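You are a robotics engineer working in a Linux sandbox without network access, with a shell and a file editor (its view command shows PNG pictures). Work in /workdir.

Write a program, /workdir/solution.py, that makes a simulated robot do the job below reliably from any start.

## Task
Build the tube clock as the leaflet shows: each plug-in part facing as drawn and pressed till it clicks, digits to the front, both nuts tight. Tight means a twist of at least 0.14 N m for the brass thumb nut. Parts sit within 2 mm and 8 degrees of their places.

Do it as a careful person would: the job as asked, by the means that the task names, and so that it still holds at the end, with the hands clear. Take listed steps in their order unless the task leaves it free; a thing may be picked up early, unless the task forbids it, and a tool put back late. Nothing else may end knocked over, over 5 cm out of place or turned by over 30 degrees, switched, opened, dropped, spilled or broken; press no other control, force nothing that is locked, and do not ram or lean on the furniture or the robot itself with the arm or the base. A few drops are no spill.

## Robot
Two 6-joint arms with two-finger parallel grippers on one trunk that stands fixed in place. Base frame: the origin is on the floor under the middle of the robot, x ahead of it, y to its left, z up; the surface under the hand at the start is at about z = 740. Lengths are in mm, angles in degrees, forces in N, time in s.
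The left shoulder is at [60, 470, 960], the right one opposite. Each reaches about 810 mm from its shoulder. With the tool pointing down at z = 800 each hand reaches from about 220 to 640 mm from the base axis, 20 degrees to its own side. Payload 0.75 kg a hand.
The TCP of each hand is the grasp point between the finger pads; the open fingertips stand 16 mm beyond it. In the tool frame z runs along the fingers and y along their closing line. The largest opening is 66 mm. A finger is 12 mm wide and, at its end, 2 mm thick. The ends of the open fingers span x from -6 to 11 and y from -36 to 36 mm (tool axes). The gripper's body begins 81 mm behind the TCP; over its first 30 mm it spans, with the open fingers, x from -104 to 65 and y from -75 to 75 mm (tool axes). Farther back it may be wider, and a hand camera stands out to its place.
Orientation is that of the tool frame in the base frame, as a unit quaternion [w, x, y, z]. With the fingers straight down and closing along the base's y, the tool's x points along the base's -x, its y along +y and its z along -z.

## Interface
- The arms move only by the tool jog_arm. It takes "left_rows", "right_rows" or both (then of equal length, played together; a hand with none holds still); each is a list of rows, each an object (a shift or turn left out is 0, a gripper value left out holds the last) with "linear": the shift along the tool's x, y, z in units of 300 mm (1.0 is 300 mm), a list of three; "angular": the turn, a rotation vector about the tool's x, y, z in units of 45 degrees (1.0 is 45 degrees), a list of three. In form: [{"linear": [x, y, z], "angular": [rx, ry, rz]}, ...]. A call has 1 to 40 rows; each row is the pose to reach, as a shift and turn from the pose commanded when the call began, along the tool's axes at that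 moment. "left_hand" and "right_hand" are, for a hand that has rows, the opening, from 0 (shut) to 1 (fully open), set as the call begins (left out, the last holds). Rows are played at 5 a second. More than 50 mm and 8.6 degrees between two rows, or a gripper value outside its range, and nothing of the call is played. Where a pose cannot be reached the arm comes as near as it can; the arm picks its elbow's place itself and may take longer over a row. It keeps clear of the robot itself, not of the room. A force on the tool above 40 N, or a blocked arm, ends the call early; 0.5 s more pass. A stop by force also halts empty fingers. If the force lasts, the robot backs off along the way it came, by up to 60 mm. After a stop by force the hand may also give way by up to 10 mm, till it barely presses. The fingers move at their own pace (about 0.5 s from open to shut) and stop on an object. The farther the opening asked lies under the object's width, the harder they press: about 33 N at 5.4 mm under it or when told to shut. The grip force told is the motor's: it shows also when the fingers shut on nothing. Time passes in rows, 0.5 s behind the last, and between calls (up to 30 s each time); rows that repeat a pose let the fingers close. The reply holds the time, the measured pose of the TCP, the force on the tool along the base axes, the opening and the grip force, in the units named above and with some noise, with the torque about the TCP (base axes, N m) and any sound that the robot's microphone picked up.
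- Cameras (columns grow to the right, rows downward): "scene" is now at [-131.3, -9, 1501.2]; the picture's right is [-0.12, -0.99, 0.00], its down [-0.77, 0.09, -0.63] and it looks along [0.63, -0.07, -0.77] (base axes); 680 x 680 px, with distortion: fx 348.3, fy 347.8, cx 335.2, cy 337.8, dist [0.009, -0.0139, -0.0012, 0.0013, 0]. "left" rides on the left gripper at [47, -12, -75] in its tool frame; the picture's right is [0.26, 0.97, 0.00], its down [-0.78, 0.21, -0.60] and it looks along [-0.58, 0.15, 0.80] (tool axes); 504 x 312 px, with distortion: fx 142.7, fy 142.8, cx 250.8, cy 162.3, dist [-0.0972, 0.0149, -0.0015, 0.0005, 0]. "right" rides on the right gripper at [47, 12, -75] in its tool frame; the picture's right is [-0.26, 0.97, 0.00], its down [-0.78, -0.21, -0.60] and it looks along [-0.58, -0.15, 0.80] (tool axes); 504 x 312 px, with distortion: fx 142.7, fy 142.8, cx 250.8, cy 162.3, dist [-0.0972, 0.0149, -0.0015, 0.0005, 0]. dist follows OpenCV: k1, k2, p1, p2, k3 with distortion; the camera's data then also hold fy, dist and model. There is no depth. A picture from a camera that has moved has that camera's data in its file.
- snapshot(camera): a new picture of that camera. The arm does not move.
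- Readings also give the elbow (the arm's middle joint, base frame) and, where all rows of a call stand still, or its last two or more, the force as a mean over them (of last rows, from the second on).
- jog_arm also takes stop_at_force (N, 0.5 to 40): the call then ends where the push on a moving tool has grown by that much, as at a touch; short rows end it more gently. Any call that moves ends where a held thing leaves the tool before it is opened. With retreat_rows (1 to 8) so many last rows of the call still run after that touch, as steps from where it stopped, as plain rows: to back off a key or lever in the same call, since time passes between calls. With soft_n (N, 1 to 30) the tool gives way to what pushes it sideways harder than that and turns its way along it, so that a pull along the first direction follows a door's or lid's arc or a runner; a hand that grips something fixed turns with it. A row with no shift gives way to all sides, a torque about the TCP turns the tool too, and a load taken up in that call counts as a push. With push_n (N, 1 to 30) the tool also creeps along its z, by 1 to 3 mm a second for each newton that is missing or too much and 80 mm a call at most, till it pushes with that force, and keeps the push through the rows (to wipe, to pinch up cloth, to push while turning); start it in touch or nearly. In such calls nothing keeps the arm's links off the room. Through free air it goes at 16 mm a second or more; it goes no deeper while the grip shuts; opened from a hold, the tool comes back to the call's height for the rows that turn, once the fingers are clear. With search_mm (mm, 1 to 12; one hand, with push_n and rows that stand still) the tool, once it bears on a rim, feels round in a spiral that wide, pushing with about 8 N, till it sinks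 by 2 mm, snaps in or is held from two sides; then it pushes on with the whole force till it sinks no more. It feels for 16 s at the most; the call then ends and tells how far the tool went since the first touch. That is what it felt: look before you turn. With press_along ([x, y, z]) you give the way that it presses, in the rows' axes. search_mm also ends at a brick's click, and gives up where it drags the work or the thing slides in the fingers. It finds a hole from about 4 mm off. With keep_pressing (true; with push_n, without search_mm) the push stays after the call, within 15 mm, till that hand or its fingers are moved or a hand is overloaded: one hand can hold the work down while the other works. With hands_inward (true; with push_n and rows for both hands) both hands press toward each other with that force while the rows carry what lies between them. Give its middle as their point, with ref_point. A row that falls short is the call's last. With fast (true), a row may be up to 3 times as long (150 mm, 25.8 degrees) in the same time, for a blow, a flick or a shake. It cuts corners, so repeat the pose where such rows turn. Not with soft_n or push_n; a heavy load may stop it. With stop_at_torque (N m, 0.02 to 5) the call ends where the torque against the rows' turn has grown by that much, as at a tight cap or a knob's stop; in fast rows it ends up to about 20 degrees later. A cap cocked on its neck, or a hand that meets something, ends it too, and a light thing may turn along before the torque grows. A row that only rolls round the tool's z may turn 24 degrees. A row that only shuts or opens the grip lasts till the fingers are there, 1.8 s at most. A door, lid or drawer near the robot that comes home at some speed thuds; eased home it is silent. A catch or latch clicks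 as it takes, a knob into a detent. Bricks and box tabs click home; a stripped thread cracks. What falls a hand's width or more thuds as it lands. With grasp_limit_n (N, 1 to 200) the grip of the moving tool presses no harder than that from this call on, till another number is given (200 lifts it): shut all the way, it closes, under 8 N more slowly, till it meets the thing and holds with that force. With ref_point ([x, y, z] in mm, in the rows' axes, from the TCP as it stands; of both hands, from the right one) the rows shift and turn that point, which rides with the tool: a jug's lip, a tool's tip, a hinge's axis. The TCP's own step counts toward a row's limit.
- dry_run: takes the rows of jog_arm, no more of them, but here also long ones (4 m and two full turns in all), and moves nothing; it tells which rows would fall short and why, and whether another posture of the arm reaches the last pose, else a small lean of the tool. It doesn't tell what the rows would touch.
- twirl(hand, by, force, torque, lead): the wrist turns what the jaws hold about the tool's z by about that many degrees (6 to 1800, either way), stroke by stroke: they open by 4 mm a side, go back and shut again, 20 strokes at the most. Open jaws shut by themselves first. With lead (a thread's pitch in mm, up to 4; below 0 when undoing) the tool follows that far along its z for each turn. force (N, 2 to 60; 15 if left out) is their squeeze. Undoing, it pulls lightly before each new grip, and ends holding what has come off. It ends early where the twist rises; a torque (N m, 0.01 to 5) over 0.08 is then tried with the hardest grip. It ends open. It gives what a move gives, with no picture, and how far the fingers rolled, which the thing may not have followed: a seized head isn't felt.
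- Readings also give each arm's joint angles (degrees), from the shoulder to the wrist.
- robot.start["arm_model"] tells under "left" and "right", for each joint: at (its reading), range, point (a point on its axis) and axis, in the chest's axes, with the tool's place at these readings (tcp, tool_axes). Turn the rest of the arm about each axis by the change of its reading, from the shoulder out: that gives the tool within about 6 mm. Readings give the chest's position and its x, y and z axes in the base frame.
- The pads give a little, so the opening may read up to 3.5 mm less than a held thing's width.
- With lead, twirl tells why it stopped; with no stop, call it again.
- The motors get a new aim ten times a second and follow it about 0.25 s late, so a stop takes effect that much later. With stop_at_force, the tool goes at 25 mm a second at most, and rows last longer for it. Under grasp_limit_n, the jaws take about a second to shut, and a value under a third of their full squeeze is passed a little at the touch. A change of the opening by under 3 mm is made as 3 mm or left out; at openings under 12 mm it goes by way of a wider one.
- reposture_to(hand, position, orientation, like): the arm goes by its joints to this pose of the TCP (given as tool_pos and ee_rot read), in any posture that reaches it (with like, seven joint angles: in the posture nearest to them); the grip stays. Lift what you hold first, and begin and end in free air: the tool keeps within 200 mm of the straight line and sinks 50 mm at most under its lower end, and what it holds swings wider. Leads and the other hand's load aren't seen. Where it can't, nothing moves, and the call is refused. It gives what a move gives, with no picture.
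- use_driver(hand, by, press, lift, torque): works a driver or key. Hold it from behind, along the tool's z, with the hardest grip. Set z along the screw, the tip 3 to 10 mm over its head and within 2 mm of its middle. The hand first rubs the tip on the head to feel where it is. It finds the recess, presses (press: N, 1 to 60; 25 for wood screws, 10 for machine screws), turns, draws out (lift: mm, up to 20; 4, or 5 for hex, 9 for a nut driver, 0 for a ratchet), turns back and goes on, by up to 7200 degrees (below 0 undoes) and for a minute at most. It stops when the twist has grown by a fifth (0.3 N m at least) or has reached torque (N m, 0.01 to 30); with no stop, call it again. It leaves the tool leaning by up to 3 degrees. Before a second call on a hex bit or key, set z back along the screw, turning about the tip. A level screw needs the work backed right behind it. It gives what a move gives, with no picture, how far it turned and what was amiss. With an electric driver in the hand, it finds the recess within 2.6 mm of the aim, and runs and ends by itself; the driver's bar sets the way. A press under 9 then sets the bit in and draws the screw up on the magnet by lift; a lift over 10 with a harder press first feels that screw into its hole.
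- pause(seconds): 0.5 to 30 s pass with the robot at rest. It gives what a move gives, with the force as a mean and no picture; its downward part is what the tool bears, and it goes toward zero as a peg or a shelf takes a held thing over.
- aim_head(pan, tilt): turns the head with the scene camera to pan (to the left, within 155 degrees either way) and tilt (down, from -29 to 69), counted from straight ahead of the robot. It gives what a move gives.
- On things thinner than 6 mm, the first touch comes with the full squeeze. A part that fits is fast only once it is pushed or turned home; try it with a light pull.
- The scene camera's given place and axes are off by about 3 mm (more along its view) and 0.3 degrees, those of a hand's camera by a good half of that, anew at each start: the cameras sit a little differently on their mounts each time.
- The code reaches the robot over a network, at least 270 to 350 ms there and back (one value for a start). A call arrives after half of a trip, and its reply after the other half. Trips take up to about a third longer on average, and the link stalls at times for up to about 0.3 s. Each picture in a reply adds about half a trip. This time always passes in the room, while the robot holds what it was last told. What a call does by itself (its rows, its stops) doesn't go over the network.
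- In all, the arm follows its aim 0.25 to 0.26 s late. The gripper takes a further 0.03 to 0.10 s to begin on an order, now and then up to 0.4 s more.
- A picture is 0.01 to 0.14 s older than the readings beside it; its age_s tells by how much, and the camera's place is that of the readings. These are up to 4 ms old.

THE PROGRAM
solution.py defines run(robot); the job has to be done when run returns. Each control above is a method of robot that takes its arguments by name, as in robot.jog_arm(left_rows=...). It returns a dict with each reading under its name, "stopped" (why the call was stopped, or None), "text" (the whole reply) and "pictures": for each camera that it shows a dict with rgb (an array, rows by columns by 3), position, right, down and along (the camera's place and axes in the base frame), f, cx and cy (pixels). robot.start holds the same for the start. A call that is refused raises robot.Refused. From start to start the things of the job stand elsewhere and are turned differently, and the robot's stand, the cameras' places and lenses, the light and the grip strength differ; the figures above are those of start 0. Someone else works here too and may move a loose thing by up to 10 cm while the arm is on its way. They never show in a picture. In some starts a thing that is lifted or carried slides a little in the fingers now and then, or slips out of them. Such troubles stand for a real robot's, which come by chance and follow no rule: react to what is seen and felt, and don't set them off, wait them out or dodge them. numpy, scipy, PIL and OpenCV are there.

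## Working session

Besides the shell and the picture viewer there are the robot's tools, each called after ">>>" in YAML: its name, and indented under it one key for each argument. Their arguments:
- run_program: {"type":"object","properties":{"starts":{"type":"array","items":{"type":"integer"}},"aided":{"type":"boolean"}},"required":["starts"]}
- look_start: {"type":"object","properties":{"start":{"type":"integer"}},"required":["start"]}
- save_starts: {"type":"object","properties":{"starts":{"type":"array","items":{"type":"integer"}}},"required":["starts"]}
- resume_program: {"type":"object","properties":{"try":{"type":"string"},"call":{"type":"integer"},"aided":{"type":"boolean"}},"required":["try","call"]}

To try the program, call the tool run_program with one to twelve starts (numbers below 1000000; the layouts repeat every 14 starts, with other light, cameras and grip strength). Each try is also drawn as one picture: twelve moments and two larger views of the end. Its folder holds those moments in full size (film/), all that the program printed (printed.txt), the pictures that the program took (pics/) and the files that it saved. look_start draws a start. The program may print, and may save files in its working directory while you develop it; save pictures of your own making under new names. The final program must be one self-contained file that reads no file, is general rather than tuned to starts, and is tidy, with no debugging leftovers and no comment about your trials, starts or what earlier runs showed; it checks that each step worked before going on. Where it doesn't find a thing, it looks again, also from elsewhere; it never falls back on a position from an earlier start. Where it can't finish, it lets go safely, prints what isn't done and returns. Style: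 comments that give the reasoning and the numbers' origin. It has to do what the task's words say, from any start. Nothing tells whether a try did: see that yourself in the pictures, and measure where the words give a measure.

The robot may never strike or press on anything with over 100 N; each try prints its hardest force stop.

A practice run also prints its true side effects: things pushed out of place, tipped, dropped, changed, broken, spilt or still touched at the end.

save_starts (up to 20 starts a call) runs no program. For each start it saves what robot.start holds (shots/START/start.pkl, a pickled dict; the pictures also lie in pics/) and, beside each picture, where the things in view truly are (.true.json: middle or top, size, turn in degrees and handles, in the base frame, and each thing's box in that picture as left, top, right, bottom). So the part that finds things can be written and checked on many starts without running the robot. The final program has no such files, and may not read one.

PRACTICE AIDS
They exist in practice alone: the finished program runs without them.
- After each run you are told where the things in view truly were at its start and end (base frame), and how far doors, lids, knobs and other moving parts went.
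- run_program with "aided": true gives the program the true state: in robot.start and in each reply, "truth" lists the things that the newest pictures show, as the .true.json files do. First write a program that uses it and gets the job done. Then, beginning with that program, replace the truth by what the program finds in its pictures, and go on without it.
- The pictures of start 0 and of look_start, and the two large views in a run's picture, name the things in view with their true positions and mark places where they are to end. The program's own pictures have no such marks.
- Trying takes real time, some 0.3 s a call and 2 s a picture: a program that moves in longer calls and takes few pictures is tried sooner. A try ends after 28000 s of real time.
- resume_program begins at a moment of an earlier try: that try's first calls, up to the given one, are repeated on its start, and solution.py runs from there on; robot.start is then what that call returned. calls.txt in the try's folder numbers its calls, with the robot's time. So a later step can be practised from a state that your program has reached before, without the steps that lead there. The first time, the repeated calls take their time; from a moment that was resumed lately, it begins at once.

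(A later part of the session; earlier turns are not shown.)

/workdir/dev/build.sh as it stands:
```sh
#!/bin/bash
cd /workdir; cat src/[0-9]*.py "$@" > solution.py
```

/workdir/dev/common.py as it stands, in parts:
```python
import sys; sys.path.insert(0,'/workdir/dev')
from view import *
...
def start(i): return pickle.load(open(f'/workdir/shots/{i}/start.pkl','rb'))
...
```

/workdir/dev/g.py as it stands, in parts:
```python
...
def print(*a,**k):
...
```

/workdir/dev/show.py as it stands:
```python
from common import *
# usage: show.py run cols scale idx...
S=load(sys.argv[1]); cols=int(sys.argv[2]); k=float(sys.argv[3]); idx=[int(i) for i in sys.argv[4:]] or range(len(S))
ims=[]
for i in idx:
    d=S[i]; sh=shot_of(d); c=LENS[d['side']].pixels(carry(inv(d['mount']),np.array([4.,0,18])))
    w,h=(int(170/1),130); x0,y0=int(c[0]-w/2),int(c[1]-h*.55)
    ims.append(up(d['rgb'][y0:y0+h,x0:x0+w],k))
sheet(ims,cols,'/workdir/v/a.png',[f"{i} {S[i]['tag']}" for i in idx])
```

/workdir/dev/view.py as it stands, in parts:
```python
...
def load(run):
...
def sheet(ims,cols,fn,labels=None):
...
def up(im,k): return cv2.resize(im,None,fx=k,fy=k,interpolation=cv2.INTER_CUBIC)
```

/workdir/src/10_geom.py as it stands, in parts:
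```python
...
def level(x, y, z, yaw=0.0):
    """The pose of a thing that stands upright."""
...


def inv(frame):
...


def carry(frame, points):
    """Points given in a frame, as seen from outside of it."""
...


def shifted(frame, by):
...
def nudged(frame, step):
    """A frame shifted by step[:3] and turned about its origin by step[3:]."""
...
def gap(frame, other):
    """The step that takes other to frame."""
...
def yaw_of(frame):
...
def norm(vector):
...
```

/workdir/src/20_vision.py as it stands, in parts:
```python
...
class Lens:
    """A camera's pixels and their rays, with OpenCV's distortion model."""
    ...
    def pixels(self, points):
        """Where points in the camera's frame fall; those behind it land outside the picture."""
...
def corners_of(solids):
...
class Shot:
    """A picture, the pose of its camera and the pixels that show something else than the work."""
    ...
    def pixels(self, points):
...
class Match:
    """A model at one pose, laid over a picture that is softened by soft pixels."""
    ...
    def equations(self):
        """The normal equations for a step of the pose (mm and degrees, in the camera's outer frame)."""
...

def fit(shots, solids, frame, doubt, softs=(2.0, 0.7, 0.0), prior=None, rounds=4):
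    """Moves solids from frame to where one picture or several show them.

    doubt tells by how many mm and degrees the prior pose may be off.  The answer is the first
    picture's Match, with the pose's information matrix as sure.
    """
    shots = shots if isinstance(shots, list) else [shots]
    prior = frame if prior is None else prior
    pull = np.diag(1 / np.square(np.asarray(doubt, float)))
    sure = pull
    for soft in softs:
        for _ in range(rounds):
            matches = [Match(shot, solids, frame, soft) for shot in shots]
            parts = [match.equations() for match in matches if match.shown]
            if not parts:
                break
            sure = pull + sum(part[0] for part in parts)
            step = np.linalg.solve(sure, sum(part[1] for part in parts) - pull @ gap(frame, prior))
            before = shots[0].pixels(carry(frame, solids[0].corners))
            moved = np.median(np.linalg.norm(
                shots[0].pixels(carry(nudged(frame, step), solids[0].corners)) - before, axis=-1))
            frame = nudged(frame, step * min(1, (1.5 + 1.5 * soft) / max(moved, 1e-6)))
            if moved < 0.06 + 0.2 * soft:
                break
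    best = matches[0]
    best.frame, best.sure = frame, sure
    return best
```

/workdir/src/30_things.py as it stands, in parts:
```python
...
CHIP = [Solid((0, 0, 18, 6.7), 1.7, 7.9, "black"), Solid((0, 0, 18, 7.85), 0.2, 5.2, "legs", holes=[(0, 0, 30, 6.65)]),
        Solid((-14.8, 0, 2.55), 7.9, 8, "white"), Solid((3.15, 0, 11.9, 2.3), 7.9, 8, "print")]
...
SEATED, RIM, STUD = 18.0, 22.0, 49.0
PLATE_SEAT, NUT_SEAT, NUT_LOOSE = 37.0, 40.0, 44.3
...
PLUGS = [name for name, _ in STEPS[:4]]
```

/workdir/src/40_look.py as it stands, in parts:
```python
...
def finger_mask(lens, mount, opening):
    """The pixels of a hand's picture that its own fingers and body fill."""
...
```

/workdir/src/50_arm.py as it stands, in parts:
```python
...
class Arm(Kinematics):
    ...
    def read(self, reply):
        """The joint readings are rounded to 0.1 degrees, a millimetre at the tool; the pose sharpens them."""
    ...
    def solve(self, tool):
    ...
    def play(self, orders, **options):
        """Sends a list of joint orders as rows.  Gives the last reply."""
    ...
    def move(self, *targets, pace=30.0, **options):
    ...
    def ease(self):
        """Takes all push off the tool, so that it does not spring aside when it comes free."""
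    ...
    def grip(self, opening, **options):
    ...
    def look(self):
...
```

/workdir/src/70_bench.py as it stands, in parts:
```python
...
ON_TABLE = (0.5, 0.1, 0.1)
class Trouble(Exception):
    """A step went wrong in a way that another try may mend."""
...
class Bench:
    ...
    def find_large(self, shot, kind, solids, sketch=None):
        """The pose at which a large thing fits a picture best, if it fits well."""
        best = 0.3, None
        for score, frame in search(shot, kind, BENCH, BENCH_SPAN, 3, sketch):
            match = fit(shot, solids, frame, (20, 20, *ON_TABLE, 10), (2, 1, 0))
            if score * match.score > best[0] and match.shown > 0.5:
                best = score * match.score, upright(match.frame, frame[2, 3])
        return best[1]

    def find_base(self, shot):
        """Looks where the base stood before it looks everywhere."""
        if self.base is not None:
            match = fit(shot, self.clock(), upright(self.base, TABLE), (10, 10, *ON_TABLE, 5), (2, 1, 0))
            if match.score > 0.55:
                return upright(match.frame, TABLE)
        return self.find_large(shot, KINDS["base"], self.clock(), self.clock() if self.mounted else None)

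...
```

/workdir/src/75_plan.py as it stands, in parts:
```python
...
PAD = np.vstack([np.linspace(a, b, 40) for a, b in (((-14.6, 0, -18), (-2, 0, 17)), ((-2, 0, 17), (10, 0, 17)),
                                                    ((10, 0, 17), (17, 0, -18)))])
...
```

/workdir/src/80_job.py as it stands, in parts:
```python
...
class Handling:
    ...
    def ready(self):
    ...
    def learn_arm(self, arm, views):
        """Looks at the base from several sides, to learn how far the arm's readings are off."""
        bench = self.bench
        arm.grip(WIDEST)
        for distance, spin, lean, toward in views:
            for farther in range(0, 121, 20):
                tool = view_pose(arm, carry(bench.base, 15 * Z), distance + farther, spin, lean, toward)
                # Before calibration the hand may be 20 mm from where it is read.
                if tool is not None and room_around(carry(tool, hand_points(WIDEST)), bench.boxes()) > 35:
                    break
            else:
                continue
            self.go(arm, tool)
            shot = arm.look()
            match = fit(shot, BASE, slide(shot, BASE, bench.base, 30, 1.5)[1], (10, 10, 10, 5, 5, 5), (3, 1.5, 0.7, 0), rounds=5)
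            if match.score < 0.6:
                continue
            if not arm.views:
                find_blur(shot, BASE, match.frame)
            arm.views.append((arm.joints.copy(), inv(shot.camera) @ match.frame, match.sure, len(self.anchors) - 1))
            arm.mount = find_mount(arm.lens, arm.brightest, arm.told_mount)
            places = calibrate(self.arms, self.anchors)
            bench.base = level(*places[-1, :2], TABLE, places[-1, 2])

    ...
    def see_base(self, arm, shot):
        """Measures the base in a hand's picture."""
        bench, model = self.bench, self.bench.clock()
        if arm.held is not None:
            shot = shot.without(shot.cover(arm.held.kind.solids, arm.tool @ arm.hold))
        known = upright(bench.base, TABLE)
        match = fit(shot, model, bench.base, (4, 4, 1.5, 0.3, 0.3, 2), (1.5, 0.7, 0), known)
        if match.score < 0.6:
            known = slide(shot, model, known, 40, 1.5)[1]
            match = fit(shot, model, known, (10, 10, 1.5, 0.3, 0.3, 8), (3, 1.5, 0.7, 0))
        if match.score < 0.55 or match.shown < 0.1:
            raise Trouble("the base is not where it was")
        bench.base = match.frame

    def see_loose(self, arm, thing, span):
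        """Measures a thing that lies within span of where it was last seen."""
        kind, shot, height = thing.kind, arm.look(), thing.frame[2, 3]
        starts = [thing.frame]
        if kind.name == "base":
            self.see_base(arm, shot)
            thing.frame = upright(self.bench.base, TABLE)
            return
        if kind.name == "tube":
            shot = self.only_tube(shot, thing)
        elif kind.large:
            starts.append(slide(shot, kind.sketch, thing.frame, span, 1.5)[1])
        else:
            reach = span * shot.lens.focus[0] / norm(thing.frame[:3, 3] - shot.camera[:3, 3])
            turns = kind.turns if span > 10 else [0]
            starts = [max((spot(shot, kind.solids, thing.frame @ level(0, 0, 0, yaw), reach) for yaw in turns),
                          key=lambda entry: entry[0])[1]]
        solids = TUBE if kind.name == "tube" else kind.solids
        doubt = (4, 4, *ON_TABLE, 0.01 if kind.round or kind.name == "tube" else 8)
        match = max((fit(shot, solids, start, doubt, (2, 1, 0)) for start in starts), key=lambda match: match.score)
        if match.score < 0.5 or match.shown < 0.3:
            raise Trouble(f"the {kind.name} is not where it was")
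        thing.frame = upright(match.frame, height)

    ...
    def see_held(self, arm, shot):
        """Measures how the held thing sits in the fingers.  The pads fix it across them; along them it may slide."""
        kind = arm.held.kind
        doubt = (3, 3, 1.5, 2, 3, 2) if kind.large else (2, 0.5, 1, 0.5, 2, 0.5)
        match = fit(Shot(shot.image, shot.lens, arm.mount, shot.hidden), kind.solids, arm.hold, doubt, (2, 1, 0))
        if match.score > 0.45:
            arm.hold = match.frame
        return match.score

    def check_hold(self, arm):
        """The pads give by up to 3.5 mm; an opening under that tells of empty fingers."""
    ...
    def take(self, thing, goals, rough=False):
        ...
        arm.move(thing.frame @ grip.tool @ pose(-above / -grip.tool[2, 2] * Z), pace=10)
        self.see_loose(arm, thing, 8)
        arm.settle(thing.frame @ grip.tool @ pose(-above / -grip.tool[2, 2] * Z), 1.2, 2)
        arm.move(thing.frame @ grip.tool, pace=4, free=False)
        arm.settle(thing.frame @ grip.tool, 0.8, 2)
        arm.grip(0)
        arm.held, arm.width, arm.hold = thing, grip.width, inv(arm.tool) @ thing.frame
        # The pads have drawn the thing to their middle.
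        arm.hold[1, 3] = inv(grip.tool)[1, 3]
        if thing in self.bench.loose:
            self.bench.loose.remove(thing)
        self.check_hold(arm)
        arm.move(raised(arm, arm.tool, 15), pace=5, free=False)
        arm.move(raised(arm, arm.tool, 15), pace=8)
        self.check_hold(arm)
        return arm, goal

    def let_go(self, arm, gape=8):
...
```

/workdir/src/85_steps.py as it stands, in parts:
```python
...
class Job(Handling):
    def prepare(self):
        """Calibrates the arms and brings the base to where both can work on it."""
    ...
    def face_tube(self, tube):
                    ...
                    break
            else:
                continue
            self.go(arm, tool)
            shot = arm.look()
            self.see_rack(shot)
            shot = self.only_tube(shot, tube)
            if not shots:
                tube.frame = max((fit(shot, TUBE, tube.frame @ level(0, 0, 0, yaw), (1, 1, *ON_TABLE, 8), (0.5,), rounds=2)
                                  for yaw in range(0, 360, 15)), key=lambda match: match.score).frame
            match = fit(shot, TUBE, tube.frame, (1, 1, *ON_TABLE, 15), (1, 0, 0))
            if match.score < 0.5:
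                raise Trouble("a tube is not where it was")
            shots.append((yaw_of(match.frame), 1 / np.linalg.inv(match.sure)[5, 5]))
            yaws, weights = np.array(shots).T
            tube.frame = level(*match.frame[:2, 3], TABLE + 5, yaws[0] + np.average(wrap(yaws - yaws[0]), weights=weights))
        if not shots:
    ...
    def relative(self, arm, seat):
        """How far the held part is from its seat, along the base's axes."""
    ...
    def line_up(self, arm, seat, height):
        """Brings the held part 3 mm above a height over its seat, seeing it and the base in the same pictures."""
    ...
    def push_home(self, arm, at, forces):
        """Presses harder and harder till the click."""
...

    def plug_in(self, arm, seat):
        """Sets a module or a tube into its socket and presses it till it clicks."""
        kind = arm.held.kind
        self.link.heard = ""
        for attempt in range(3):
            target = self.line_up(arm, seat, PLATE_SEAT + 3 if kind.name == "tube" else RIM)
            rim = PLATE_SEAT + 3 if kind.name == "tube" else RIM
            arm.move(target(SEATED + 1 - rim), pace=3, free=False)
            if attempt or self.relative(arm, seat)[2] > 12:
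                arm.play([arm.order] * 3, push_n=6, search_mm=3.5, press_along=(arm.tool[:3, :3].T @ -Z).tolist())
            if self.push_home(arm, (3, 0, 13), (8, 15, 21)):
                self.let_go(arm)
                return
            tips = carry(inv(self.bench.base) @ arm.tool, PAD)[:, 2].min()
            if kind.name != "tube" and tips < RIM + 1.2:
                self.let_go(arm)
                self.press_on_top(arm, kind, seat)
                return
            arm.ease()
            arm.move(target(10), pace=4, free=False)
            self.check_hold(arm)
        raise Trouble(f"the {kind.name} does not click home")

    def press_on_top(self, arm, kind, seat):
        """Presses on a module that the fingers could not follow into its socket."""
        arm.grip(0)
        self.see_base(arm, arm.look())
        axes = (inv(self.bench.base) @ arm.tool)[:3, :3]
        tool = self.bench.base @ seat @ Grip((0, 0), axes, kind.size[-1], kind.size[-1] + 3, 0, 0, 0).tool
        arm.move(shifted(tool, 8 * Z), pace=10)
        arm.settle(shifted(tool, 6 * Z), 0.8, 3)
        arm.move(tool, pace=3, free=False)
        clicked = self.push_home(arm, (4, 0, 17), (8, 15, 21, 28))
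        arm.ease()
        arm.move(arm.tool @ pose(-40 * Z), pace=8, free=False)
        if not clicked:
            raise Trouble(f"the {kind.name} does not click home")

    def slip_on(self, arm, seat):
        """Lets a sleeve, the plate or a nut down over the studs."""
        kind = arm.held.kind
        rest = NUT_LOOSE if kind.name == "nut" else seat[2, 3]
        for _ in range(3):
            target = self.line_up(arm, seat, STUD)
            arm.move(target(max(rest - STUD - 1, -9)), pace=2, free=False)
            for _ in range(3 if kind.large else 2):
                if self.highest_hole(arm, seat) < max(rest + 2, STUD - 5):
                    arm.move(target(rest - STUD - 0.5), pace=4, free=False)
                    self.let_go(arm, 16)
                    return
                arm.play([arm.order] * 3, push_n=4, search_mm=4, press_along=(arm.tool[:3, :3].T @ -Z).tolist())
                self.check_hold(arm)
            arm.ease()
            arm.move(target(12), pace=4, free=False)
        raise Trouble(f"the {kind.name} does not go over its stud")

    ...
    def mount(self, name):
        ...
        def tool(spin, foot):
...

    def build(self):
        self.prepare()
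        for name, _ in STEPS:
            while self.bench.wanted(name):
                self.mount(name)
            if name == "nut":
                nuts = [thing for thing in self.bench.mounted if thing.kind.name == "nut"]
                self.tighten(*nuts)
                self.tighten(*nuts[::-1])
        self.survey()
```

```bash
cd /workdir; python - <<'E'
import re
p='src/20_vision.py'; s=open(p).read()
s=s.replace("""    doubt tells by how many mm and degrees the prior pose may be off.  The answer is the first
    picture's Match, with the pose's information matrix as sure.
    \"\"\"
    shots = shots if isinstance(shots, list) else [shots]
""","""    doubt tells by how many mm and degrees the prior pose may be off.  The answer is a Match with the
    pose's information matrix as sure.  It is scored in a picture so soft that lettering does not count.
    \"\"\"
""")
s=s.replace('def fit(shots, solids, frame, doubt, softs=(2.0, 0.7, 0.0), prior=None, rounds=4):\n    """Moves solids from frame to where one picture or several show them.',
 'def fit(shot, solids, frame, doubt, softs=(2.0, 0.7, 0.0), prior=None, rounds=4, judged=1.2):\n    """Moves solids from frame to where the picture shows them.')
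a=s.index("            matches = [Match(shot, solids, frame, soft) for shot in shots]")
s=s[:a]+"""            match = Match(shot, solids, frame, soft)
            if not match.shown:
                break
            information, urge = match.equations()
            sure = pull + information
            step = np.linalg.solve(sure, urge - pull @ gap(frame, prior))
            before = shot.pixels(carry(frame, solids[0].corners))
            moved = np.median(np.linalg.norm(shot.pixels(carry(nudged(frame, step), solids[0].corners)) - before, axis=-1))
            frame = nudged(frame, step * min(1, (1.5 + 1.5 * soft) / max(moved, 1e-6)))
            if moved < 0.06 + 0.2 * soft:
                break
    match = Match(shot, solids, frame, judged)
    match.sure = sure
    return match
"""
open(p,'w').write(s)
p='src/70_bench.py'; s=open(p).read()
s=s.replace("(20, 20, *ON_TABLE, 10), (2, 1, 0))","(20, 20, *ON_TABLE, 10), (2, 1, 0), judged=0)").replace("(10, 10, *ON_TABLE, 5), (2, 1, 0))","(10, 10, *ON_TABLE, 5), (2, 1, 0), judged=0)")
open(p,'w').write(s)
p='src/80_job.py'; s=open(p).read()
s=s.replace("            if match.score < 0.6:\n                continue","            if match.score < 0.75:\n                continue")
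s=s.replace("        if match.score < 0.6:\n            known","        if match.score < 0.75:\n            known").replace("match.score < 0.55 or match.shown < 0.1","match.score < 0.65 or match.shown < 0.1")
s=s.replace("match.score < 0.5 or match.shown < 0.3","match.score < 0.65 or match.shown < 0.3").replace("match.score > 0.45","match.score > 0.6")
open(p,'w').write(s)
p='src/85_steps.py'; s=open(p).read()
s=s.replace("(0.5,), rounds=2)","(0.5,), rounds=2, judged=0.5)")
open(p,'w').write(s)
E
echo "RESUME=('026',69)" > dev/x.py; dev/build.sh dev/g.py dev/x.py; cat runs/026_start0/calls.txt | tail -8
```

```text
67 226.0 s snapshot
68 233.4 s jog_arm
69 233.8 s snapshot
70 254.2 s jog_arm
71 258.1 s jog_arm
72 258.4 s snapshot
73 261.2 s jog_arm
74 261.5 s snapshot
```

>>> resume_program:
  try: "026_start0"
  call: 69
  aided: true

```text
start 0: the program ran to its end; ended at 557 s after 103 calls; force stops 0; side effects: none; picture: runs/027_start0/film.png
truly, at the start (base frame, mm): clock base middle [434.0, -39.0, 764.0], turned -152.0 degrees; gold cover plate middle [605.0, -13.0, 753.0], turned -89.0 degrees; black sleeve middle [588.0, -219.0, 749.0], turned 28.0 degrees; black sleeve middle [484.0, -231.0, 749.0], turned 68.0 degrees; controller chip middle [504.0, -191.0, 744.0], turned 167.0 degrees; red power module middle [443.0, -223.0, 748.0], turned -167.0 degrees; blue timer module middle [395.0, -189.0, 746.0], turned -110.0 degrees; round buzzer middle [355.0, -350.0, 746.0], turned 79.0 degrees; brass thumb nut middle [548.0, -293.0, 746.0], turned -114.0 degrees; brass thumb nut middle [641.0, -191.0, 746.0], turned -85.0 degrees; digit tube middle [571.0, 261.0, 778.0], turned -89.0 degrees; digit tube middle [565.0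, 216.0, 778.0], turned -111.0 degrees; digit tube middle [559.0, 170.0, 778.0], turned -72.0 degrees; digit tube middle [622.0, 255.0, 778.0], turned -102.0 degrees; digit tube middle [616.0, 209.0, 778.0], turned -85.0 degrees; digit tube middle [610.0, 163.0, 778.0], turned -125.0 degrees
truly, at the end (base frame, mm): clock base middle [294.0, -20.0, 764.0], turned -90.0 degrees; gold cover plate middle [605.0, -13.0, 753.0], turned -89.0 degrees; black sleeve middle [588.0, -219.0, 749.0], turned 28.0 degrees; black sleeve middle [484.0, -231.0, 749.0], turned 68.0 degrees; controller chip middle [308.0, 30.0, 765.0], turned -91.0 degrees; red power module middle [443.0, -223.0, 748.0], turned -167.0 degrees; blue timer module middle [395.0, -189.0, 746.0], turned -110.0 degrees; round buzzer middle [355.0, -350.0, 746.0], turned 79.0 degrees; brass thumb nut middle [548.0, -293.0, 746.0], turned -114.0 degrees; brass thumb nut middle [641.0, -191.0, 746.0], turned -85.0 degrees; digit tube middle [571.0, 261.0, 778.0], turned -89.0 degrees; digit tube middle [565.0, 216.0, 778.0], turned -111.0 degrees; digit tube middle [559.0, 170.0, 778.0], turned -72.0 degrees; digit tube middle [622.0, 255.0, 778.0], turned -102.0 degrees; digit tube middle [616.0, 209.0, 778.0], turned -85.0 degrees; digit tube middle [610.0, 163.0, 778.0], turned -125.0 degrees
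FAILED
```

```bash
cd /workdir; cat runs/027_start0/out.txt | cut -c1-250 | head -60; cd dev; python show.py 027 4 2
```

```text
survey #0 base err [7.3 -0.8 0.0] -0.0 plat err [6.6 0.0 0.0] -0.2|slee err [4.9 0.4 0.0]|slee err [7.8 0.1 0.0]|nut err [6.9 0.5 0.0]|nut err [7.5 -0.3 0.0]|blue err [6.6 -1.1 -0.5] -10.0|chip err [7.7 -0.4 -0.0] -5.0|red  err [5.9 -1.6 0.0] 7.0|buz
learn right 17 blur 0.55 mount [47.2 11.5 -75.2] off [-0.5 0.1 -0.2 1.0 -1.6 -0.0] err [7.3 -0.8 0.0] -0.3
survey #8 base err [7.2 -0.8 0.0] -0.0 plat err [6.7 0.1 0.0] -0.2|slee err [4.8 0.4 0.0]|slee err [7.8 0.1 0.0]|nut err [6.9 0.5 0.0]|nut err [7.5 -0.3 0.0]|blue err [6.6 -1.1 -0.5] -10.0|chip err [7.7 -0.4 0.0] -5.0|buzz err [8.1 -0.5 0.0]|red  err
== place_base call 87
  plan base [305.2 -22.8] -90.02 left lean -0 roll -0 w 19 to [300.0 -20.0] leeway 15.76 16.79
   base #9 0.9 0.96 moved [0.2 0.0 -0.2 -0.4] err [7.4 -0.9 -0.2] -0.4
   loose #9 base 0.9 0.96 moved [0.2 0.0 -0.4] err [7.4 -0.8 0.0] -0.4
   base #10 0.85 0.93 moved [0.1 0.0 0.2 0.0] err [7.3 -0.9 -0.0] -0.4
   loose #10 base 0.85 0.93 moved [0.1 0.0 0.0] err [7.5 -0.7 0.0] -0.4
  took base open 17.0 hold [3.1 14.0 37.3] call 99
   held #11 0.85 moved [0.8 0.4 0.1 -0.8 0.0 -0.1] err [7.1 -0.2 0.2] -0.5 tilt 1
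survey #12 base err [7.1 0.1 0.0] 0.4 plat err [6.6 -0.0 0.0] -0.2|slee err [4.8 0.4 0.0]|slee err [7.8 0.1 0.0]|nut err [6.9 0.5 0.0]|nut err [7.5 -0.3 0.0]|blue err [6.6 -1.1 -0.5] -10.0|chip err [7.7 -0.4 -0.0] -5.0|buzz err [8.1 -0.5 0.0]|red  er
learn right 20 blur 0.55 mount [47.2 11.5 -75.2] off [-0.5 0.0 -0.1 1.0 -1.7 -0.0] err [6.8 0.3 0.0] 0.2
learn left 14 blur 0.8 mount [48.3 -12.1 -75.1] off [1.6 -0.2 -0.4 -3.7 0.0 1.1] err [7.4 -0.2 0.0] 0.2
survey #23 base err [7.4 -0.2 0.0] 0.5 plat err [6.8 -0.3 0.0] -0.2|slee err [5.1 0.1 0.0]|slee err [8.1 -0.2 0.0]|nut err [7.2 0.2 0.0]|nut err [7.7 -0.6 0.0]|blue err [6.8 -1.3 -0.5] -10.0|chip err [7.9 -0.7 0.0] -5.0|buzz err [8.3 -0.8 0.0]|red  e
== chip call 135
  plan chip [511.9 -191.7] 162.0 right lean 5 roll -0 w 16 to [318.0 34.9] leeway 19.26 14.6
   loose #24 chip 0.95 1.0 moved [0.4 -1.1 4.6] err [8.3 -1.8 0.0] -0.4
   loose #25 chip 0.91 1.0 moved [0.2 -0.1 0.2] err [8.5 -1.9 0.0] -0.2
  took chip open 14.4 hold [5.0 0.0 20.5] call 147
   held #26 0.78 moved [0.3 -0.1 0.9 -0.2 0.6 0.4] err [8.2 0.2 -2.4] -0.7 tilt 1
   base #26 0.83 0.82 moved [-0.1 -0.1 0.0 -0.2] err [7.3 -0.2 0.0] 0.2
   held #27 0.83 moved [-1.6 -0.3 2.2 -0.2 3.8 0.6] err [8.5 2.4 -4.3] -1.3 tilt 1
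   base #27 0.81 0.81 moved [0.2 0.2 0.1 0.0] err [7.5 -0.0 0.1] 0.2
  lined [0.5 -0.2 3.1 -0.1 -0.0 0.0]
   press 8.0 F [-1.2 -1.0 5.3] moved [-1.3 -3.0 -3.6] z 18.2
   press 15.0 F [0.0 2.6 13.2] moved [-0.6 -0.7 -1.5] z 16.7
   press 21.0 F [0.2 0.9 19.8] moved [0.1 -0.1 -0.0] z 16.7
   base #28 0.86 0.92 moved [-0.5 -0.2 -0.2 -0.1] err [7.0 -0.2 -0.1] 0.1
   press 8.0 F [0.4 1.0 9.2] moved [0.2 -0.1 -0.2] None
   press 15.0 F [3.5 5.9 17.3] moved [0.0 -0.1 -0.0] None
   press 21.0 F [0.9 0.0 24.1] moved [0.2 -0.0 0.0] None
   press 28.0 F [3.7 8.7 33.4] moved [0.5 -0.3 0.0] None
Traceback (most recent call last):
  File "solution.py", line 1920, in run
    try: main(job)
         ~~~~^^^^^
  File "solution.py", line 1924, in main
    def main(job): job.build()
                   ~~~~~~~~~^^
  File "solution.py", line 1815, in build
    self.mount(name)
    ~~~~~~~~~~^^^^^^
  File "solution.py", line 1867, in g
    r=f(*a,**k)
  File "solution.py", line 1725, in mount
    self.plug_in(arm, seat)
    ~~~~~~~~~~~~^^^^^^^^^^^
  File "solution.py", line 1663, in plug_in
    self.press_on_top(arm, kind, seat)
    ~~~~~~~~~~~~~~~~~^^^^^^^^^^^^^^^^^
  File "solution.py", line 1683, in press_on_top
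    raise Trouble(f"the {kind.name} does not click home")
sol.Trouble: the chip does not click home
Traceback (most recent call last):
  File "/workdir/dev/show.py", line 6, in <module>
    d=S[i]; sh=shot_of(d); c=LENS[d['side']].pixels(carry(inv(d['mount']),np.array([4.,0,18])))
               ~~~~~~~^^^
  File "/workdir/dev/common.py", line 13, in shot_of
    lens=lens or LENS[d['side']]
                 ~~~~^^^^^^^^^^^
KeyError: 'scene'
```

View /workdir/v/a.png

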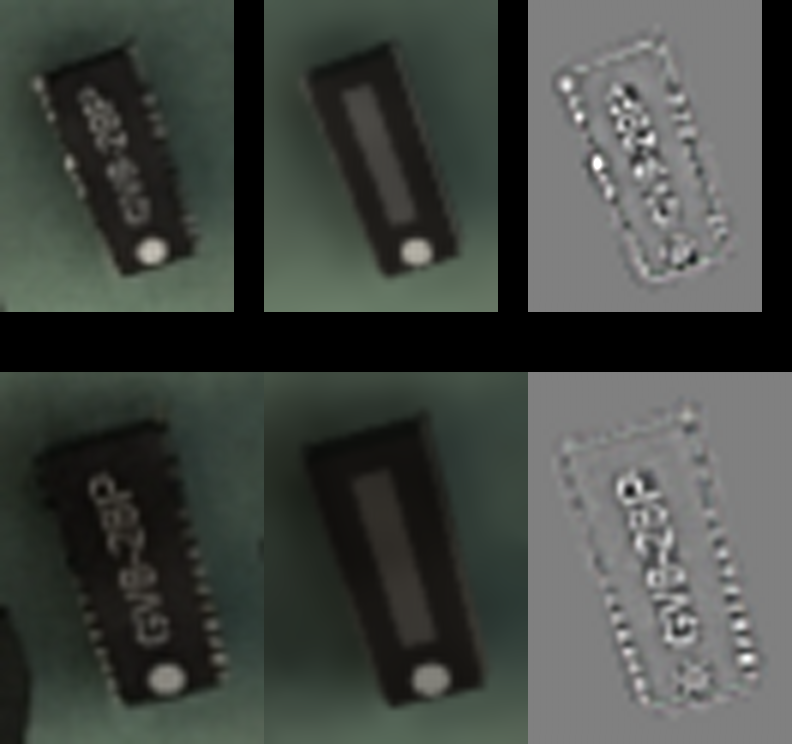

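```bash
cd /workdir/dev; cat ba2.py kin3.py gam2.py; ls ../runs; python - <<'E'
from common import *
import json
s=start(0); print(json.dumps(s['arm_model']['right'],default=str)); print(s['arm_model']['left'])
E
```

```text
from common import *
D=pickle.load(open('ba.pkl','rb'))
SHO={'left':(60,470,960),'right':(60,-470,960)}
def torque(K,q):
    axes,place,lines=np.eye(3),K.shoulder,[]
    for angle,axis,link in zip(q,(Z,Y,Y,Z,Y,Z),(0*Z,UPPER_ARM,FOREARM*Z,0*Z,0*Z,HAND*Z)):
        lines.append((axes@axis,place)); axes=axes@turn(axis*angle); place=place+axes@link
    T=pose(place,axes); pt=[l[1] for l in lines]
    masses=[(1,(pt[1]+pt[2])/2,.8),(2,(pt[2]+pt[3])/2,.8),(5,carry(T,[8,0,-115]),.8)]
    return np.array([sum(np.cross(c-pt[j],-Z*m*9.81)@lines[j][0]/1000 for k,c,m in masses if k>=j) for j in range(6)])
size=dict(bz=1,off=6,bend=6,foot=6,sag=6,sgn=6,gain=6,link=3,scale=8,cyc=12); pri=dict(bz=10,off=3,bend=np.r_[1.5,1.5,1.5,.3,.3,.3],foot=np.r_[3,3,3,1,1,1],sag=1,sgn=1,gain=.02,link=2,scale=.02,cyc=1)
def run(side,use):
    V=[d for d in D if d['side']==side]; K=Kinematics(SHO[side]); G=[torque(K,d['joints']) for d in V]; tags=sorted({d['tag'] for d in V}); mount=V[-1]['mount']
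    W=[np.linalg.inv(np.linalg.cholesky(np.linalg.inv(d['sure'])*4+np.diag([.3,.3,.3,.1,.1,.1])**2)) for d in V]
    def unpack(x):
        o={};i=3*len(tags)
        for n in size:
            if n in use: o[n]=x[i:i+size[n]]*pri[n]; i+=size[n]
            else: o[n]=np.zeros(size[n])
        return o
    def res(x,raw=False):
        o=unpack(x); R=[]
        for d,g,w in zip(V,G,W):
            q=d['joints']; k=tags.index(d['tag'])
            T=K.forward(q+o['off']+o['sag']*g+o['sgn']*np.tanh(g/.03)+o['gain']*(q-[45,30,80,0,60,0])+o['cyc'][:6]*np.sin(np.radians(q))+o['cyc'][6:]*np.cos(np.radians(q)))
            Ft=pose(K.shoulder); T=nudged(Ft,o['foot'])@inv(Ft)@T@pose(o['bend'][:3],turn(o['bend'][3:]))
            S=d['seen'].copy(); S[:3,3]*=1+(o['scale'][k] if d['tag'] not in('base','plate') else 0)
            e=gap(T@mount@S,nudged(d['F0'],np.r_[x[3*k:3*k+2]*.4,o['bz'][0]*(d['tag']=='base'),0,0,x[3*k+2]*.4]))
            R.append(e if raw else w@e)
        return np.array(R) if raw else np.r_[np.concatenate(R),x]
    r=least_squares(res,np.zeros(3*len(tags)+sum(size[k] for k in use)),loss='soft_l1',f_scale=2,max_nfev=15); o=unpack(r.x); R=res(r.x,True)
    b=np.array([d['tag']=='base' for d in V])
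    print(side,use,'cost',round(r.cost),'rms',R[:,:3].std(0),R[b,3:].std(0)); print('    ',{k:o[k]*(100 if k in('scale','gain') else 1) for k in use})
    return V,R
if __name__=='__main__':
  side=sys.argv[1]
  for use in (['off','bend','scale','bz'],['off','bend','scale','foot','bz'],['off','bend','scale','bz','sag']): V,R=run(side,use)
from common import *
from scipy.optimize import least_squares
L=[o for r in ('006_start3','004','005') for o in load(r) if 'left_tool_pos' in o]
def fk(side,q,c):
    s=-1 if side=='left' else 1
    A=turn(Z*s*q[0])@turn(Y*q[1]); e=np.array([60,-s*470,960+c[0]])+A@[60+c[1],0,300+c[2]]
    A=A@turn(Y*q[3]); p=e+A@[0,0,300+c[3]]
    A=A@turn(Z*s*q[4])@turn(Y*q[5])@turn(Z*s*q[6]); return p+A@[c[5],c[6],199.8+c[4]],A,e
def res(c): 
    R=[]
    for o in L[::2]:
        for side in ('left','right'):
            p,A,e=fk(side,o[side+'_joint angles'],c); R.append(np.r_[p-o[side+'_tool_pos'],e-o[side+'_elbow'],turn_of(A@q2R(o[side+'_ee_rot']).T)])
    return np.array(R)
r=least_squares(lambda c:res(c).ravel(),np.zeros(7)); print(r.x,res(r.x).std(0),res(r.x).mean(0)); print(res(r.x*0).std(0),res(r.x*0).mean(0))
S=[o for o in load('005')][3:40]
for k in ('left_tool_pos','left_joint angles','left_elbow','left_ee_rot','left_wrist_force','left_torque'): print(k,np.std([o[k] for o in S],0)*10)
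from common import *
import common
M={'controller chip':(CHIP,level(601,-464,740,-64)),'red power module':(RED,level(513,-164,740,82)),'blue timer module':(BLUE,level(401,-186,740,-144)),'round buzzer':(BUZZER,level(660,-221,740,0)),'black sleeve':(SLEEVE,level(402,-107,740,0)),'brass thumb nut':(NUT,level(591,-337,740,0)),'base':(BASE,level(342,34,740,-97))}
S=load('012'); P0=dict(PAINTS)
for gam,bl in eval(sys.argv[1]):
    f=lambda x:(np.asarray(x,'f4')/140)**gam*140/gam
    PAINTS.update({k:f(v) for k,v in P0.items()})
    for l in LENS.values(): l.blur=bl
    line=[]
    for tag,(Mo,F0) in M.items():
        G=[];sc=[]
        for d in [d for d in S if d['tag']==tag and d['side']=='right']:
            sh=shot_of(d); sh.image=f(sh.image); Gs=shifted(F0,(0,1,-4*(tag!='base')))
            s,F=slide(sh,Mo,Gs,6,1.)
            m=fit(sh,Mo,pose(F[:3,3],F0),[6,6,6,.5,.5,1] if tag!='base' else [6,6,6,2,2,2],(2,1,0,0),prior=Gs,rounds=5)
            if m.score>.5: G.append(np.r_[gap(m.frame,F0),m.frame[:3,3]-sh.camera[:3,3]]); sc.append(m.score)
        G=np.array(G); A=np.c_[np.tile(np.eye(3),(len(G),1)),G[:,6:].ravel()]; x=np.linalg.lstsq(A,G[:,:3].ravel(),rcond=None)[0]
        print(gam,bl,tag,len(G),'score %.3f'%np.mean(sc),'mean',G[:,:3].mean(0),'sd',G[:,:6].std(0),'scale %.1f'%(100*x[3]),'z %.1f'%x[2],flush=True)
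002_start3
003_start0
004_start3
005_start3
006_start3
006_start7
007_start3
008_start3
008_start9
009_start3
010_start3
011_start3
012_start3
013_start3
014_start3
015_start3
016_start3
017_start3
018_start3
019_start3
020_start3
021_start3
022_start3
023_start3
024_start3
025_start3
026_start0
027_start0
{"at": [41.88, 12.4, 0.0, 85.8, 0.01, 82.64, 41.61], "range": [[-175.0, 175.0], [-104.0, 70.0], [0.0, 0.0], [2.0, 178.0], [-175.0, 175.0], [-105.0, 126.0], [-175.0, 175.0]], "point": [[60.0, -470.0, -48.1], [60.0, -470.0, 0.0], [60.0, -470.0, 0.0], [151.3, -388.2, 280.2], [298.7, -256.0, 251.7], [372.4, -190.0, 237.4], [371.2, -191.0, 132.7]], "axis": [[0.0, 0.0, 1.0], [-0.6675, 0.7446, 0.0], [0.0, 0.0, 0.0], [-0.6675, 0.7446, 0.0], [0.737, 0.6607, -0.1427], [-0.6675, 0.7446, 0.0002], [-0.0112, -0.0097, -0.9999]], "slides": [false, false, false, false, false, false, false], "tcp": [370.2, -191.9, 37.7], "tool_axes": [[-0.9999, -0.0038, 0.0104], [-0.0039, 0.9999, -0.0097], [-0.0104, -0.0097, -0.9999]]}
{'at': [-37.28, 1.88, 0.0, 91.92, -0.06, 87.96, -37.2], 'range': [[-175.0, 175.0], [-104.0, 70.0], [0.0, 0.0], [2.0, 178.0], [-175.0, 175.0], [-105.0, 126.0], [-175.0, 175.0]], 'point': [[60.0, 470.0, -48.0], [60.0, 470.0, 0.0], [60.0, 470.0, 0.0], [115.2, 512.0, 297.9], [274.0, 632.9, 284.6], [353.4, 693.4, 278.0], [350.7, 691.5, 173.3]], 'axis': [[0.0, 0.0, -1.0], [-0.6058, 0.7957, 0.0], [0.0, 0.0, 0.0], [-0.6058, 0.7957, 0.0], [-0.7939, -0.6044, 0.0663], [-0.6057, 0.7957, 0.0011], [0.0251, 0.0177, 0.9995]], 'slides': [False, False, False, False, False, False, False], 'tcp': [348.4, 689.8, 78.3], 'tool_axes': [[-0.9997, -0.002, 0.0244], [-0.0024, 0.9998, -0.0177], [-0.0243, -0.0177, -0.9995]]}
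```

```bash
cd /workdir; python - <<'E'
p='src/20_vision.py'; s=open(p).read()
s=s.replace("""    sure = pull
    for soft in softs:""","""    sure, floor = pull, model_error(solids, frame, shot.camera)
    for soft in softs:""")
s=s.replace("""            sure = pull + information
            step = np.linalg.solve(sure, urge - pull @ gap(frame, prior))""","""            trust = np.linalg.inv(np.eye(6) + information @ floor)
            sure = pull + trust @ information
            step = np.linalg.solve(sure, trust @ urge - pull @ gap(frame, prior))""")
s=s.replace('''def fit(shot, solids''','''def model_error(solids, frame, camera):
    """The covariance that a pose has at the least, as a model's edges are only right to some 0.3 mm.

    That much of its size goes into its distance and its turn in the picture, and more into its slant.
    """
    corners = carry(frame, corners_of(solids))
    middle = (corners.min(0) + corners.max(0)) / 2
    share = 0.3 / np.sqrt(((corners - middle) ** 2).sum(1).mean())
    sight = middle - camera[:3, 3]
    along = sight / norm(sight)
    across = np.linalg.svd(along[None])[2][1:]
    modes = [np.r_[sight, 0, 0, 0]] + [np.r_[np.cross(axis, frame[:3, 3] - middle), np.degrees(axis)]
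                                       for axis in (along, *2 * across)]
    return share ** 2 * np.transpose(modes) @ np.array(modes)


def fit(shot, solids''')
open(p,'w').write(s)

p='src/80_job.py'; s=open(p).read()
s=s.replace("doubt = (3, 3, 1.5, 2, 3, 2) if kind.large else (2, 0.5, 1, 0.5, 2, 0.5)","doubt = (3, 3, 1.5, 2, 3, 2) if kind.large else (1.5, 0.5, 1, 0.5, 1.5, 0.5)")
s=s.replace("kind.solids, arm.hold, doubt, (2, 1, 0))","kind.solids, arm.hold, doubt, (2, 1, 0), arm.taken)")
s=s.replace("        arm.hold[1, 3] = inv(grip.tool)[1, 3]\n","        arm.hold[1, 3] = inv(grip.tool)[1, 3]\n        arm.taken = arm.hold\n")
open(p,'w').write(s)

p='src/85_steps.py'; s=open(p).read()
s=s.replace("""    def build(self):
        self.prepare()
""","""    def build(self):
        if len(self.ready()) < 2:
            self.prepare()
""")
open(p,'w').write(s)
E
cat >> dev/common.py <<'E'

def lenses(run):
    d=glob.glob(f'/workdir/runs/{run}*')[0]; L=pickle.load(open(d+'/lenses.pkl','rb')); out={}
    for k,v in L.items():
        out[k]=Lens.__new__(Lens); out[k].__dict__.update(v)
    return out
def shots(run):
    S=load(run); L=lenses(run)
    for d in S:
        if d['side']!='scene':
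            L[d['side']].blur=d['blur']; d['lens']=L[d['side']]
    return S
def shot_of(d,lens=None):
    lens=lens or d.get('lens') or LENS[d['side']]
    return Shot(d['rgb'],lens,d['camera'],finger_mask(lens,d['mount'],d['opening']))
E
cat > dev/show.py <<'E'
from common import *
# usage: show.py run cols scale idx...   (crop round the fingertips; scale<=1.5 shows whole pictures)
S=load(sys.argv[1]); cols=int(sys.argv[2]); k=float(sys.argv[3]); idx=[int(i) for i in sys.argv[4:]] or [i for i in range(len(S)) if S[i]['side']!='scene']
ims=[]
for i in idx:
    d=S[i]
    if d['side']=='scene' or k<=1.5: ims.append(up(d['rgb'],k)); continue
    c=LENS[d['side']].pixels(carry(inv(d['mount']),np.array([4.,0,18])))
    w,h=170,130; x0,y0=int(c[0]-w/2),int(c[1]-h*.55)
    ims.append(up(d['rgb'][y0:y0+h,x0:x0+w],k))
sheet(ims,cols,'/workdir/v/a.png',[f"{i} {S[i]['tag']}" for i in idx])
E
cd dev; export OMP_NUM_THREADS=1 OPENBLAS_NUM_THREADS=1; python show.py 027 3 2.5 25 26 27 28; cat > q3.py <<'E'
from common import *
S=shots('027'); H0=S[26]['held'][1]; H=H0
for i in (26,27):
    d=S[i]; sh=shot_of(d)
    m=fit(Shot(sh.image,sh.lens,d['mount'],sh.hidden),CHIP,H,(1.5,.5,1,.5,1.5,.5),(2,1,0),H0); H=m.frame; print(m.score,gap(H,H0))
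for i in (24,25):
    m=fit(shot_of(S[i]),CHIP,level(512.4,-192.6,740,166.7),(4,4,*ON_TABLE,8),(2,1,0)); print(m.score,m.frame[:3,3],yaw_of(m.frame))
E
python q3.py
```

```text
0.7626944929361343 [ 0.64  0.09  0.25 -0.13  0.09  0.14]
0.7989218086004257 [ 0.49 -0.13  0.25 -0.04  0.36  0.04]
0.9258497059345245 [ 511.4  -192.18  739.91] 166.35172353226528
0.8976334556937218 [ 511.54 -192.37  739.91] 167.00852534248827
```

View /workdir/v/a.png

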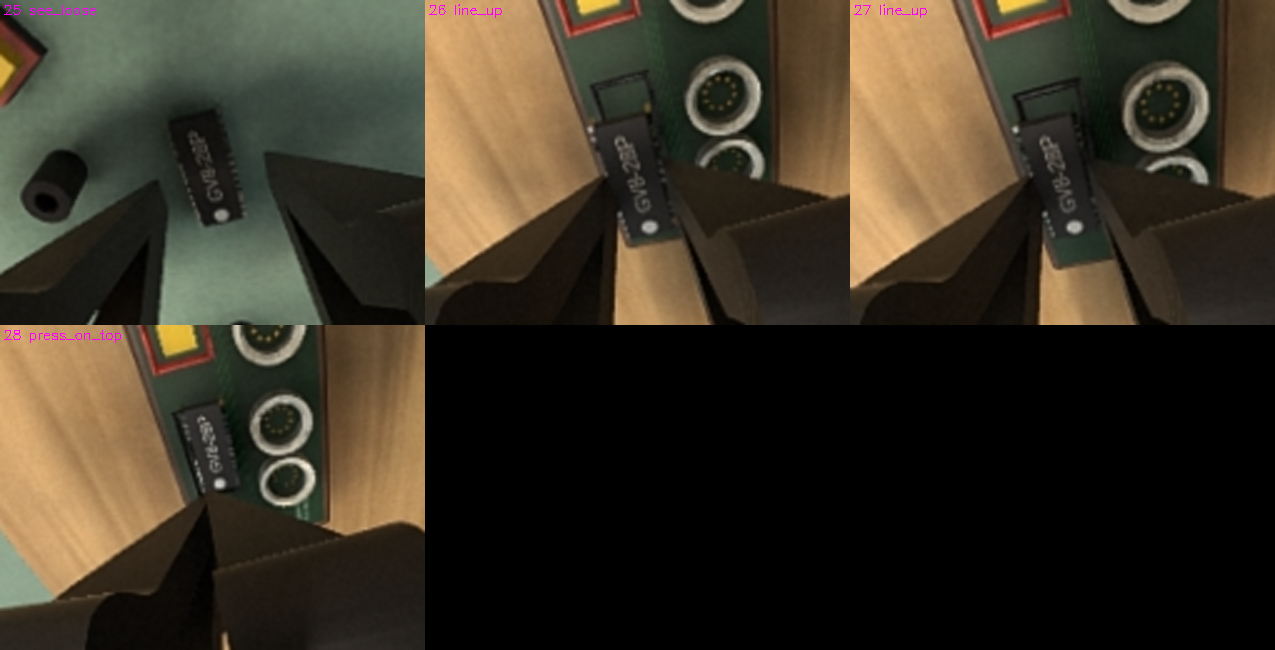

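```bash
cd /workdir; python - <<'E'
p='src/85_steps.py'; s=open(p).read()
a=s.index("    def plug_in(self"); b=s.index("    def press_on_top")
s=s[:a]+'''    def plug_in(self, arm, seat):
        """Sets a module or a tube into its socket and presses it till it clicks."""
        kind = arm.held.kind
        rim = RIM if kind.name in PLUGS else PLATE_SEAT + 3
        self.link.heard = ""
        for attempt in range(4):
            target = self.line_up(arm, seat, rim)
            # The arm gives about 1 mm to the newton, so an order 2 mm too low makes sure of a light touch.
            arm.move(target(SEATED - 2 - rim), pace=3, free=False)
            if attempt % 2 or self.relative(arm, seat)[2] > 12:
                self.feel_round(arm, 6)
            if self.push_home(arm, (3, 0, 13), (8, 15, 21)):
                self.let_go(arm)
                return
            arm.ease()
            if kind.name in PLUGS:
                shot = arm.look()
                self.see_base(arm, shot)
                self.see_held(arm, shot)
                self.stands_between(arm, SEATED + 1, RIM)
                tips = carry(inv(self.bench.base) @ arm.tool, PAD)[:, 2].min()
                if tips < RIM + 2 and norm(self.relative(arm, seat)[:2]) < 1.5:
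                    self.let_go(arm)
                    self.press_on_top(arm, kind, seat)
                    return
            arm.move(target(10), pace=4, free=False)
            self.check_hold(arm)
        raise Trouble(f"the {kind.name} does not click home")

    def feel_round(self, arm, force):
        """Lets the arm's own spiral search find the opening."""
        arm.play([arm.order] * 3, push_n=force, search_mm=3.5, press_along=(arm.tool[:3, :3].T @ -Z).tolist())
        self.check_hold(arm)

    def stands_between(self, arm, low, high):
        """Mends the held part's pose from a touch.  What a picture gets wrong lies along its line of sight."""
        seen = inv(self.bench.base) @ arm.tool
        height, sight = (seen @ arm.hold)[2, 3], arm.hold[:3, 3] - arm.mount[:3, 3]
        arm.hold = arm.taken = shifted(arm.hold, sight * (np.clip(height, low, high) - height) / (seen[2, :3] @ sight))

'''+s[b:]
s=s.replace("""                arm.play([arm.order] * 3, push_n=4, search_mm=4, press_along=(arm.tool[:3, :3].T @ -Z).tolist())
                self.check_hold(arm)
""","""                self.feel_round(arm, 4)
""")
s=s.replace("        arm.move(tool, pace=3, free=False)\n        clicked","        arm.move(shifted(tool, -2 * Z), pace=3, free=False)\n        clicked")
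open(p,'w').write(s)
E
dev/build.sh dev/g.py dev/x.py
```

```text
(no output)
```

>>> resume_program:
  try: "026_start0"
  call: 69
  aided: true

```text
start 0: the program ran to its end; ended at 1077 s after 357 calls; force stops 1, the hardest at 42 N; side effects: tc nut1 is still touched; picture: runs/028_start0/film.png
truly, at the start (base frame, mm): clock base middle [434.0, -39.0, 764.0], turned -152.0 degrees; gold cover plate middle [605.0, -13.0, 753.0], turned -89.0 degrees; black sleeve middle [588.0, -219.0, 749.0], turned 28.0 degrees; black sleeve middle [484.0, -231.0, 749.0], turned 68.0 degrees; controller chip middle [504.0, -191.0, 744.0], turned 167.0 degrees; red power module middle [443.0, -223.0, 748.0], turned -167.0 degrees; blue timer module middle [395.0, -189.0, 746.0], turned -110.0 degrees; round buzzer middle [355.0, -350.0, 746.0], turned 79.0 degrees; brass thumb nut middle [548.0, -293.0, 746.0], turned -114.0 degrees; brass thumb nut middle [641.0, -191.0, 746.0], turned -85.0 degrees; digit tube middle [571.0, 261.0, 778.0], turned -89.0 degrees; digit tube middle [565.0, 216.0, 778.0], turned -111.0 degrees; digit tube middle [559.0, 170.0, 778.0], turned -72.0 degrees; digit tube middle [622.0, 255.0, 778.0], turned -102.0 degrees; digit tube middle [616.0, 209.0, 778.0], turned -85.0 degrees; digit tube middle [610.0, 163.0, 778.0], turned -125.0 degrees
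truly, at the end (base frame, mm): clock base middle [291.0, -23.0, 764.0], turned -96.0 degrees; gold cover plate middle [291.0, -23.0, 778.0], turned -96.0 degrees; black sleeve middle [305.0, 73.0, 767.0], turned 66.0 degrees; controller chip middle [314.0, 30.0, 762.0], turned -96.0 degrees; brass thumb nut middle [285.0, -120.0, 786.0], turned -84.0 degrees; brass thumb nut middle [305.0, 73.0, 791.0], turned -48.0 degrees; digit tube middle [571.0, 261.0, 778.0], turned -89.0 degrees; digit tube middle [565.0, 216.0, 778.0], turned -111.0 degrees; digit tube middle [559.0, 170.0, 778.0], turned -72.0 degrees; digit tube middle [622.0, 255.0, 778.0], turned -102.0 degrees; digit tube middle [616.0, 209.0, 778.0], turned -85.0 degrees; digit tube middle [610.0, 163.0, 778.0], turned -125.0 degrees; cover rest middle [605.0, -13.0, 746.0], turned -91.0 degrees; tube rack middle [591.0, 212.0, 748.0], turned -97.0 degrees; green solder spool middle [542.0, 390.0, 754.0], turned -75.0 degrees; blue tape gun middle [561.0, 489.0, 769.0], turned 10.0 degrees
chip: in place
red module: in place
blue module: in place
buzzer: in place
sleeve: in place
sleeve: in place
plate: in place
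nut: in place
FAILED
```

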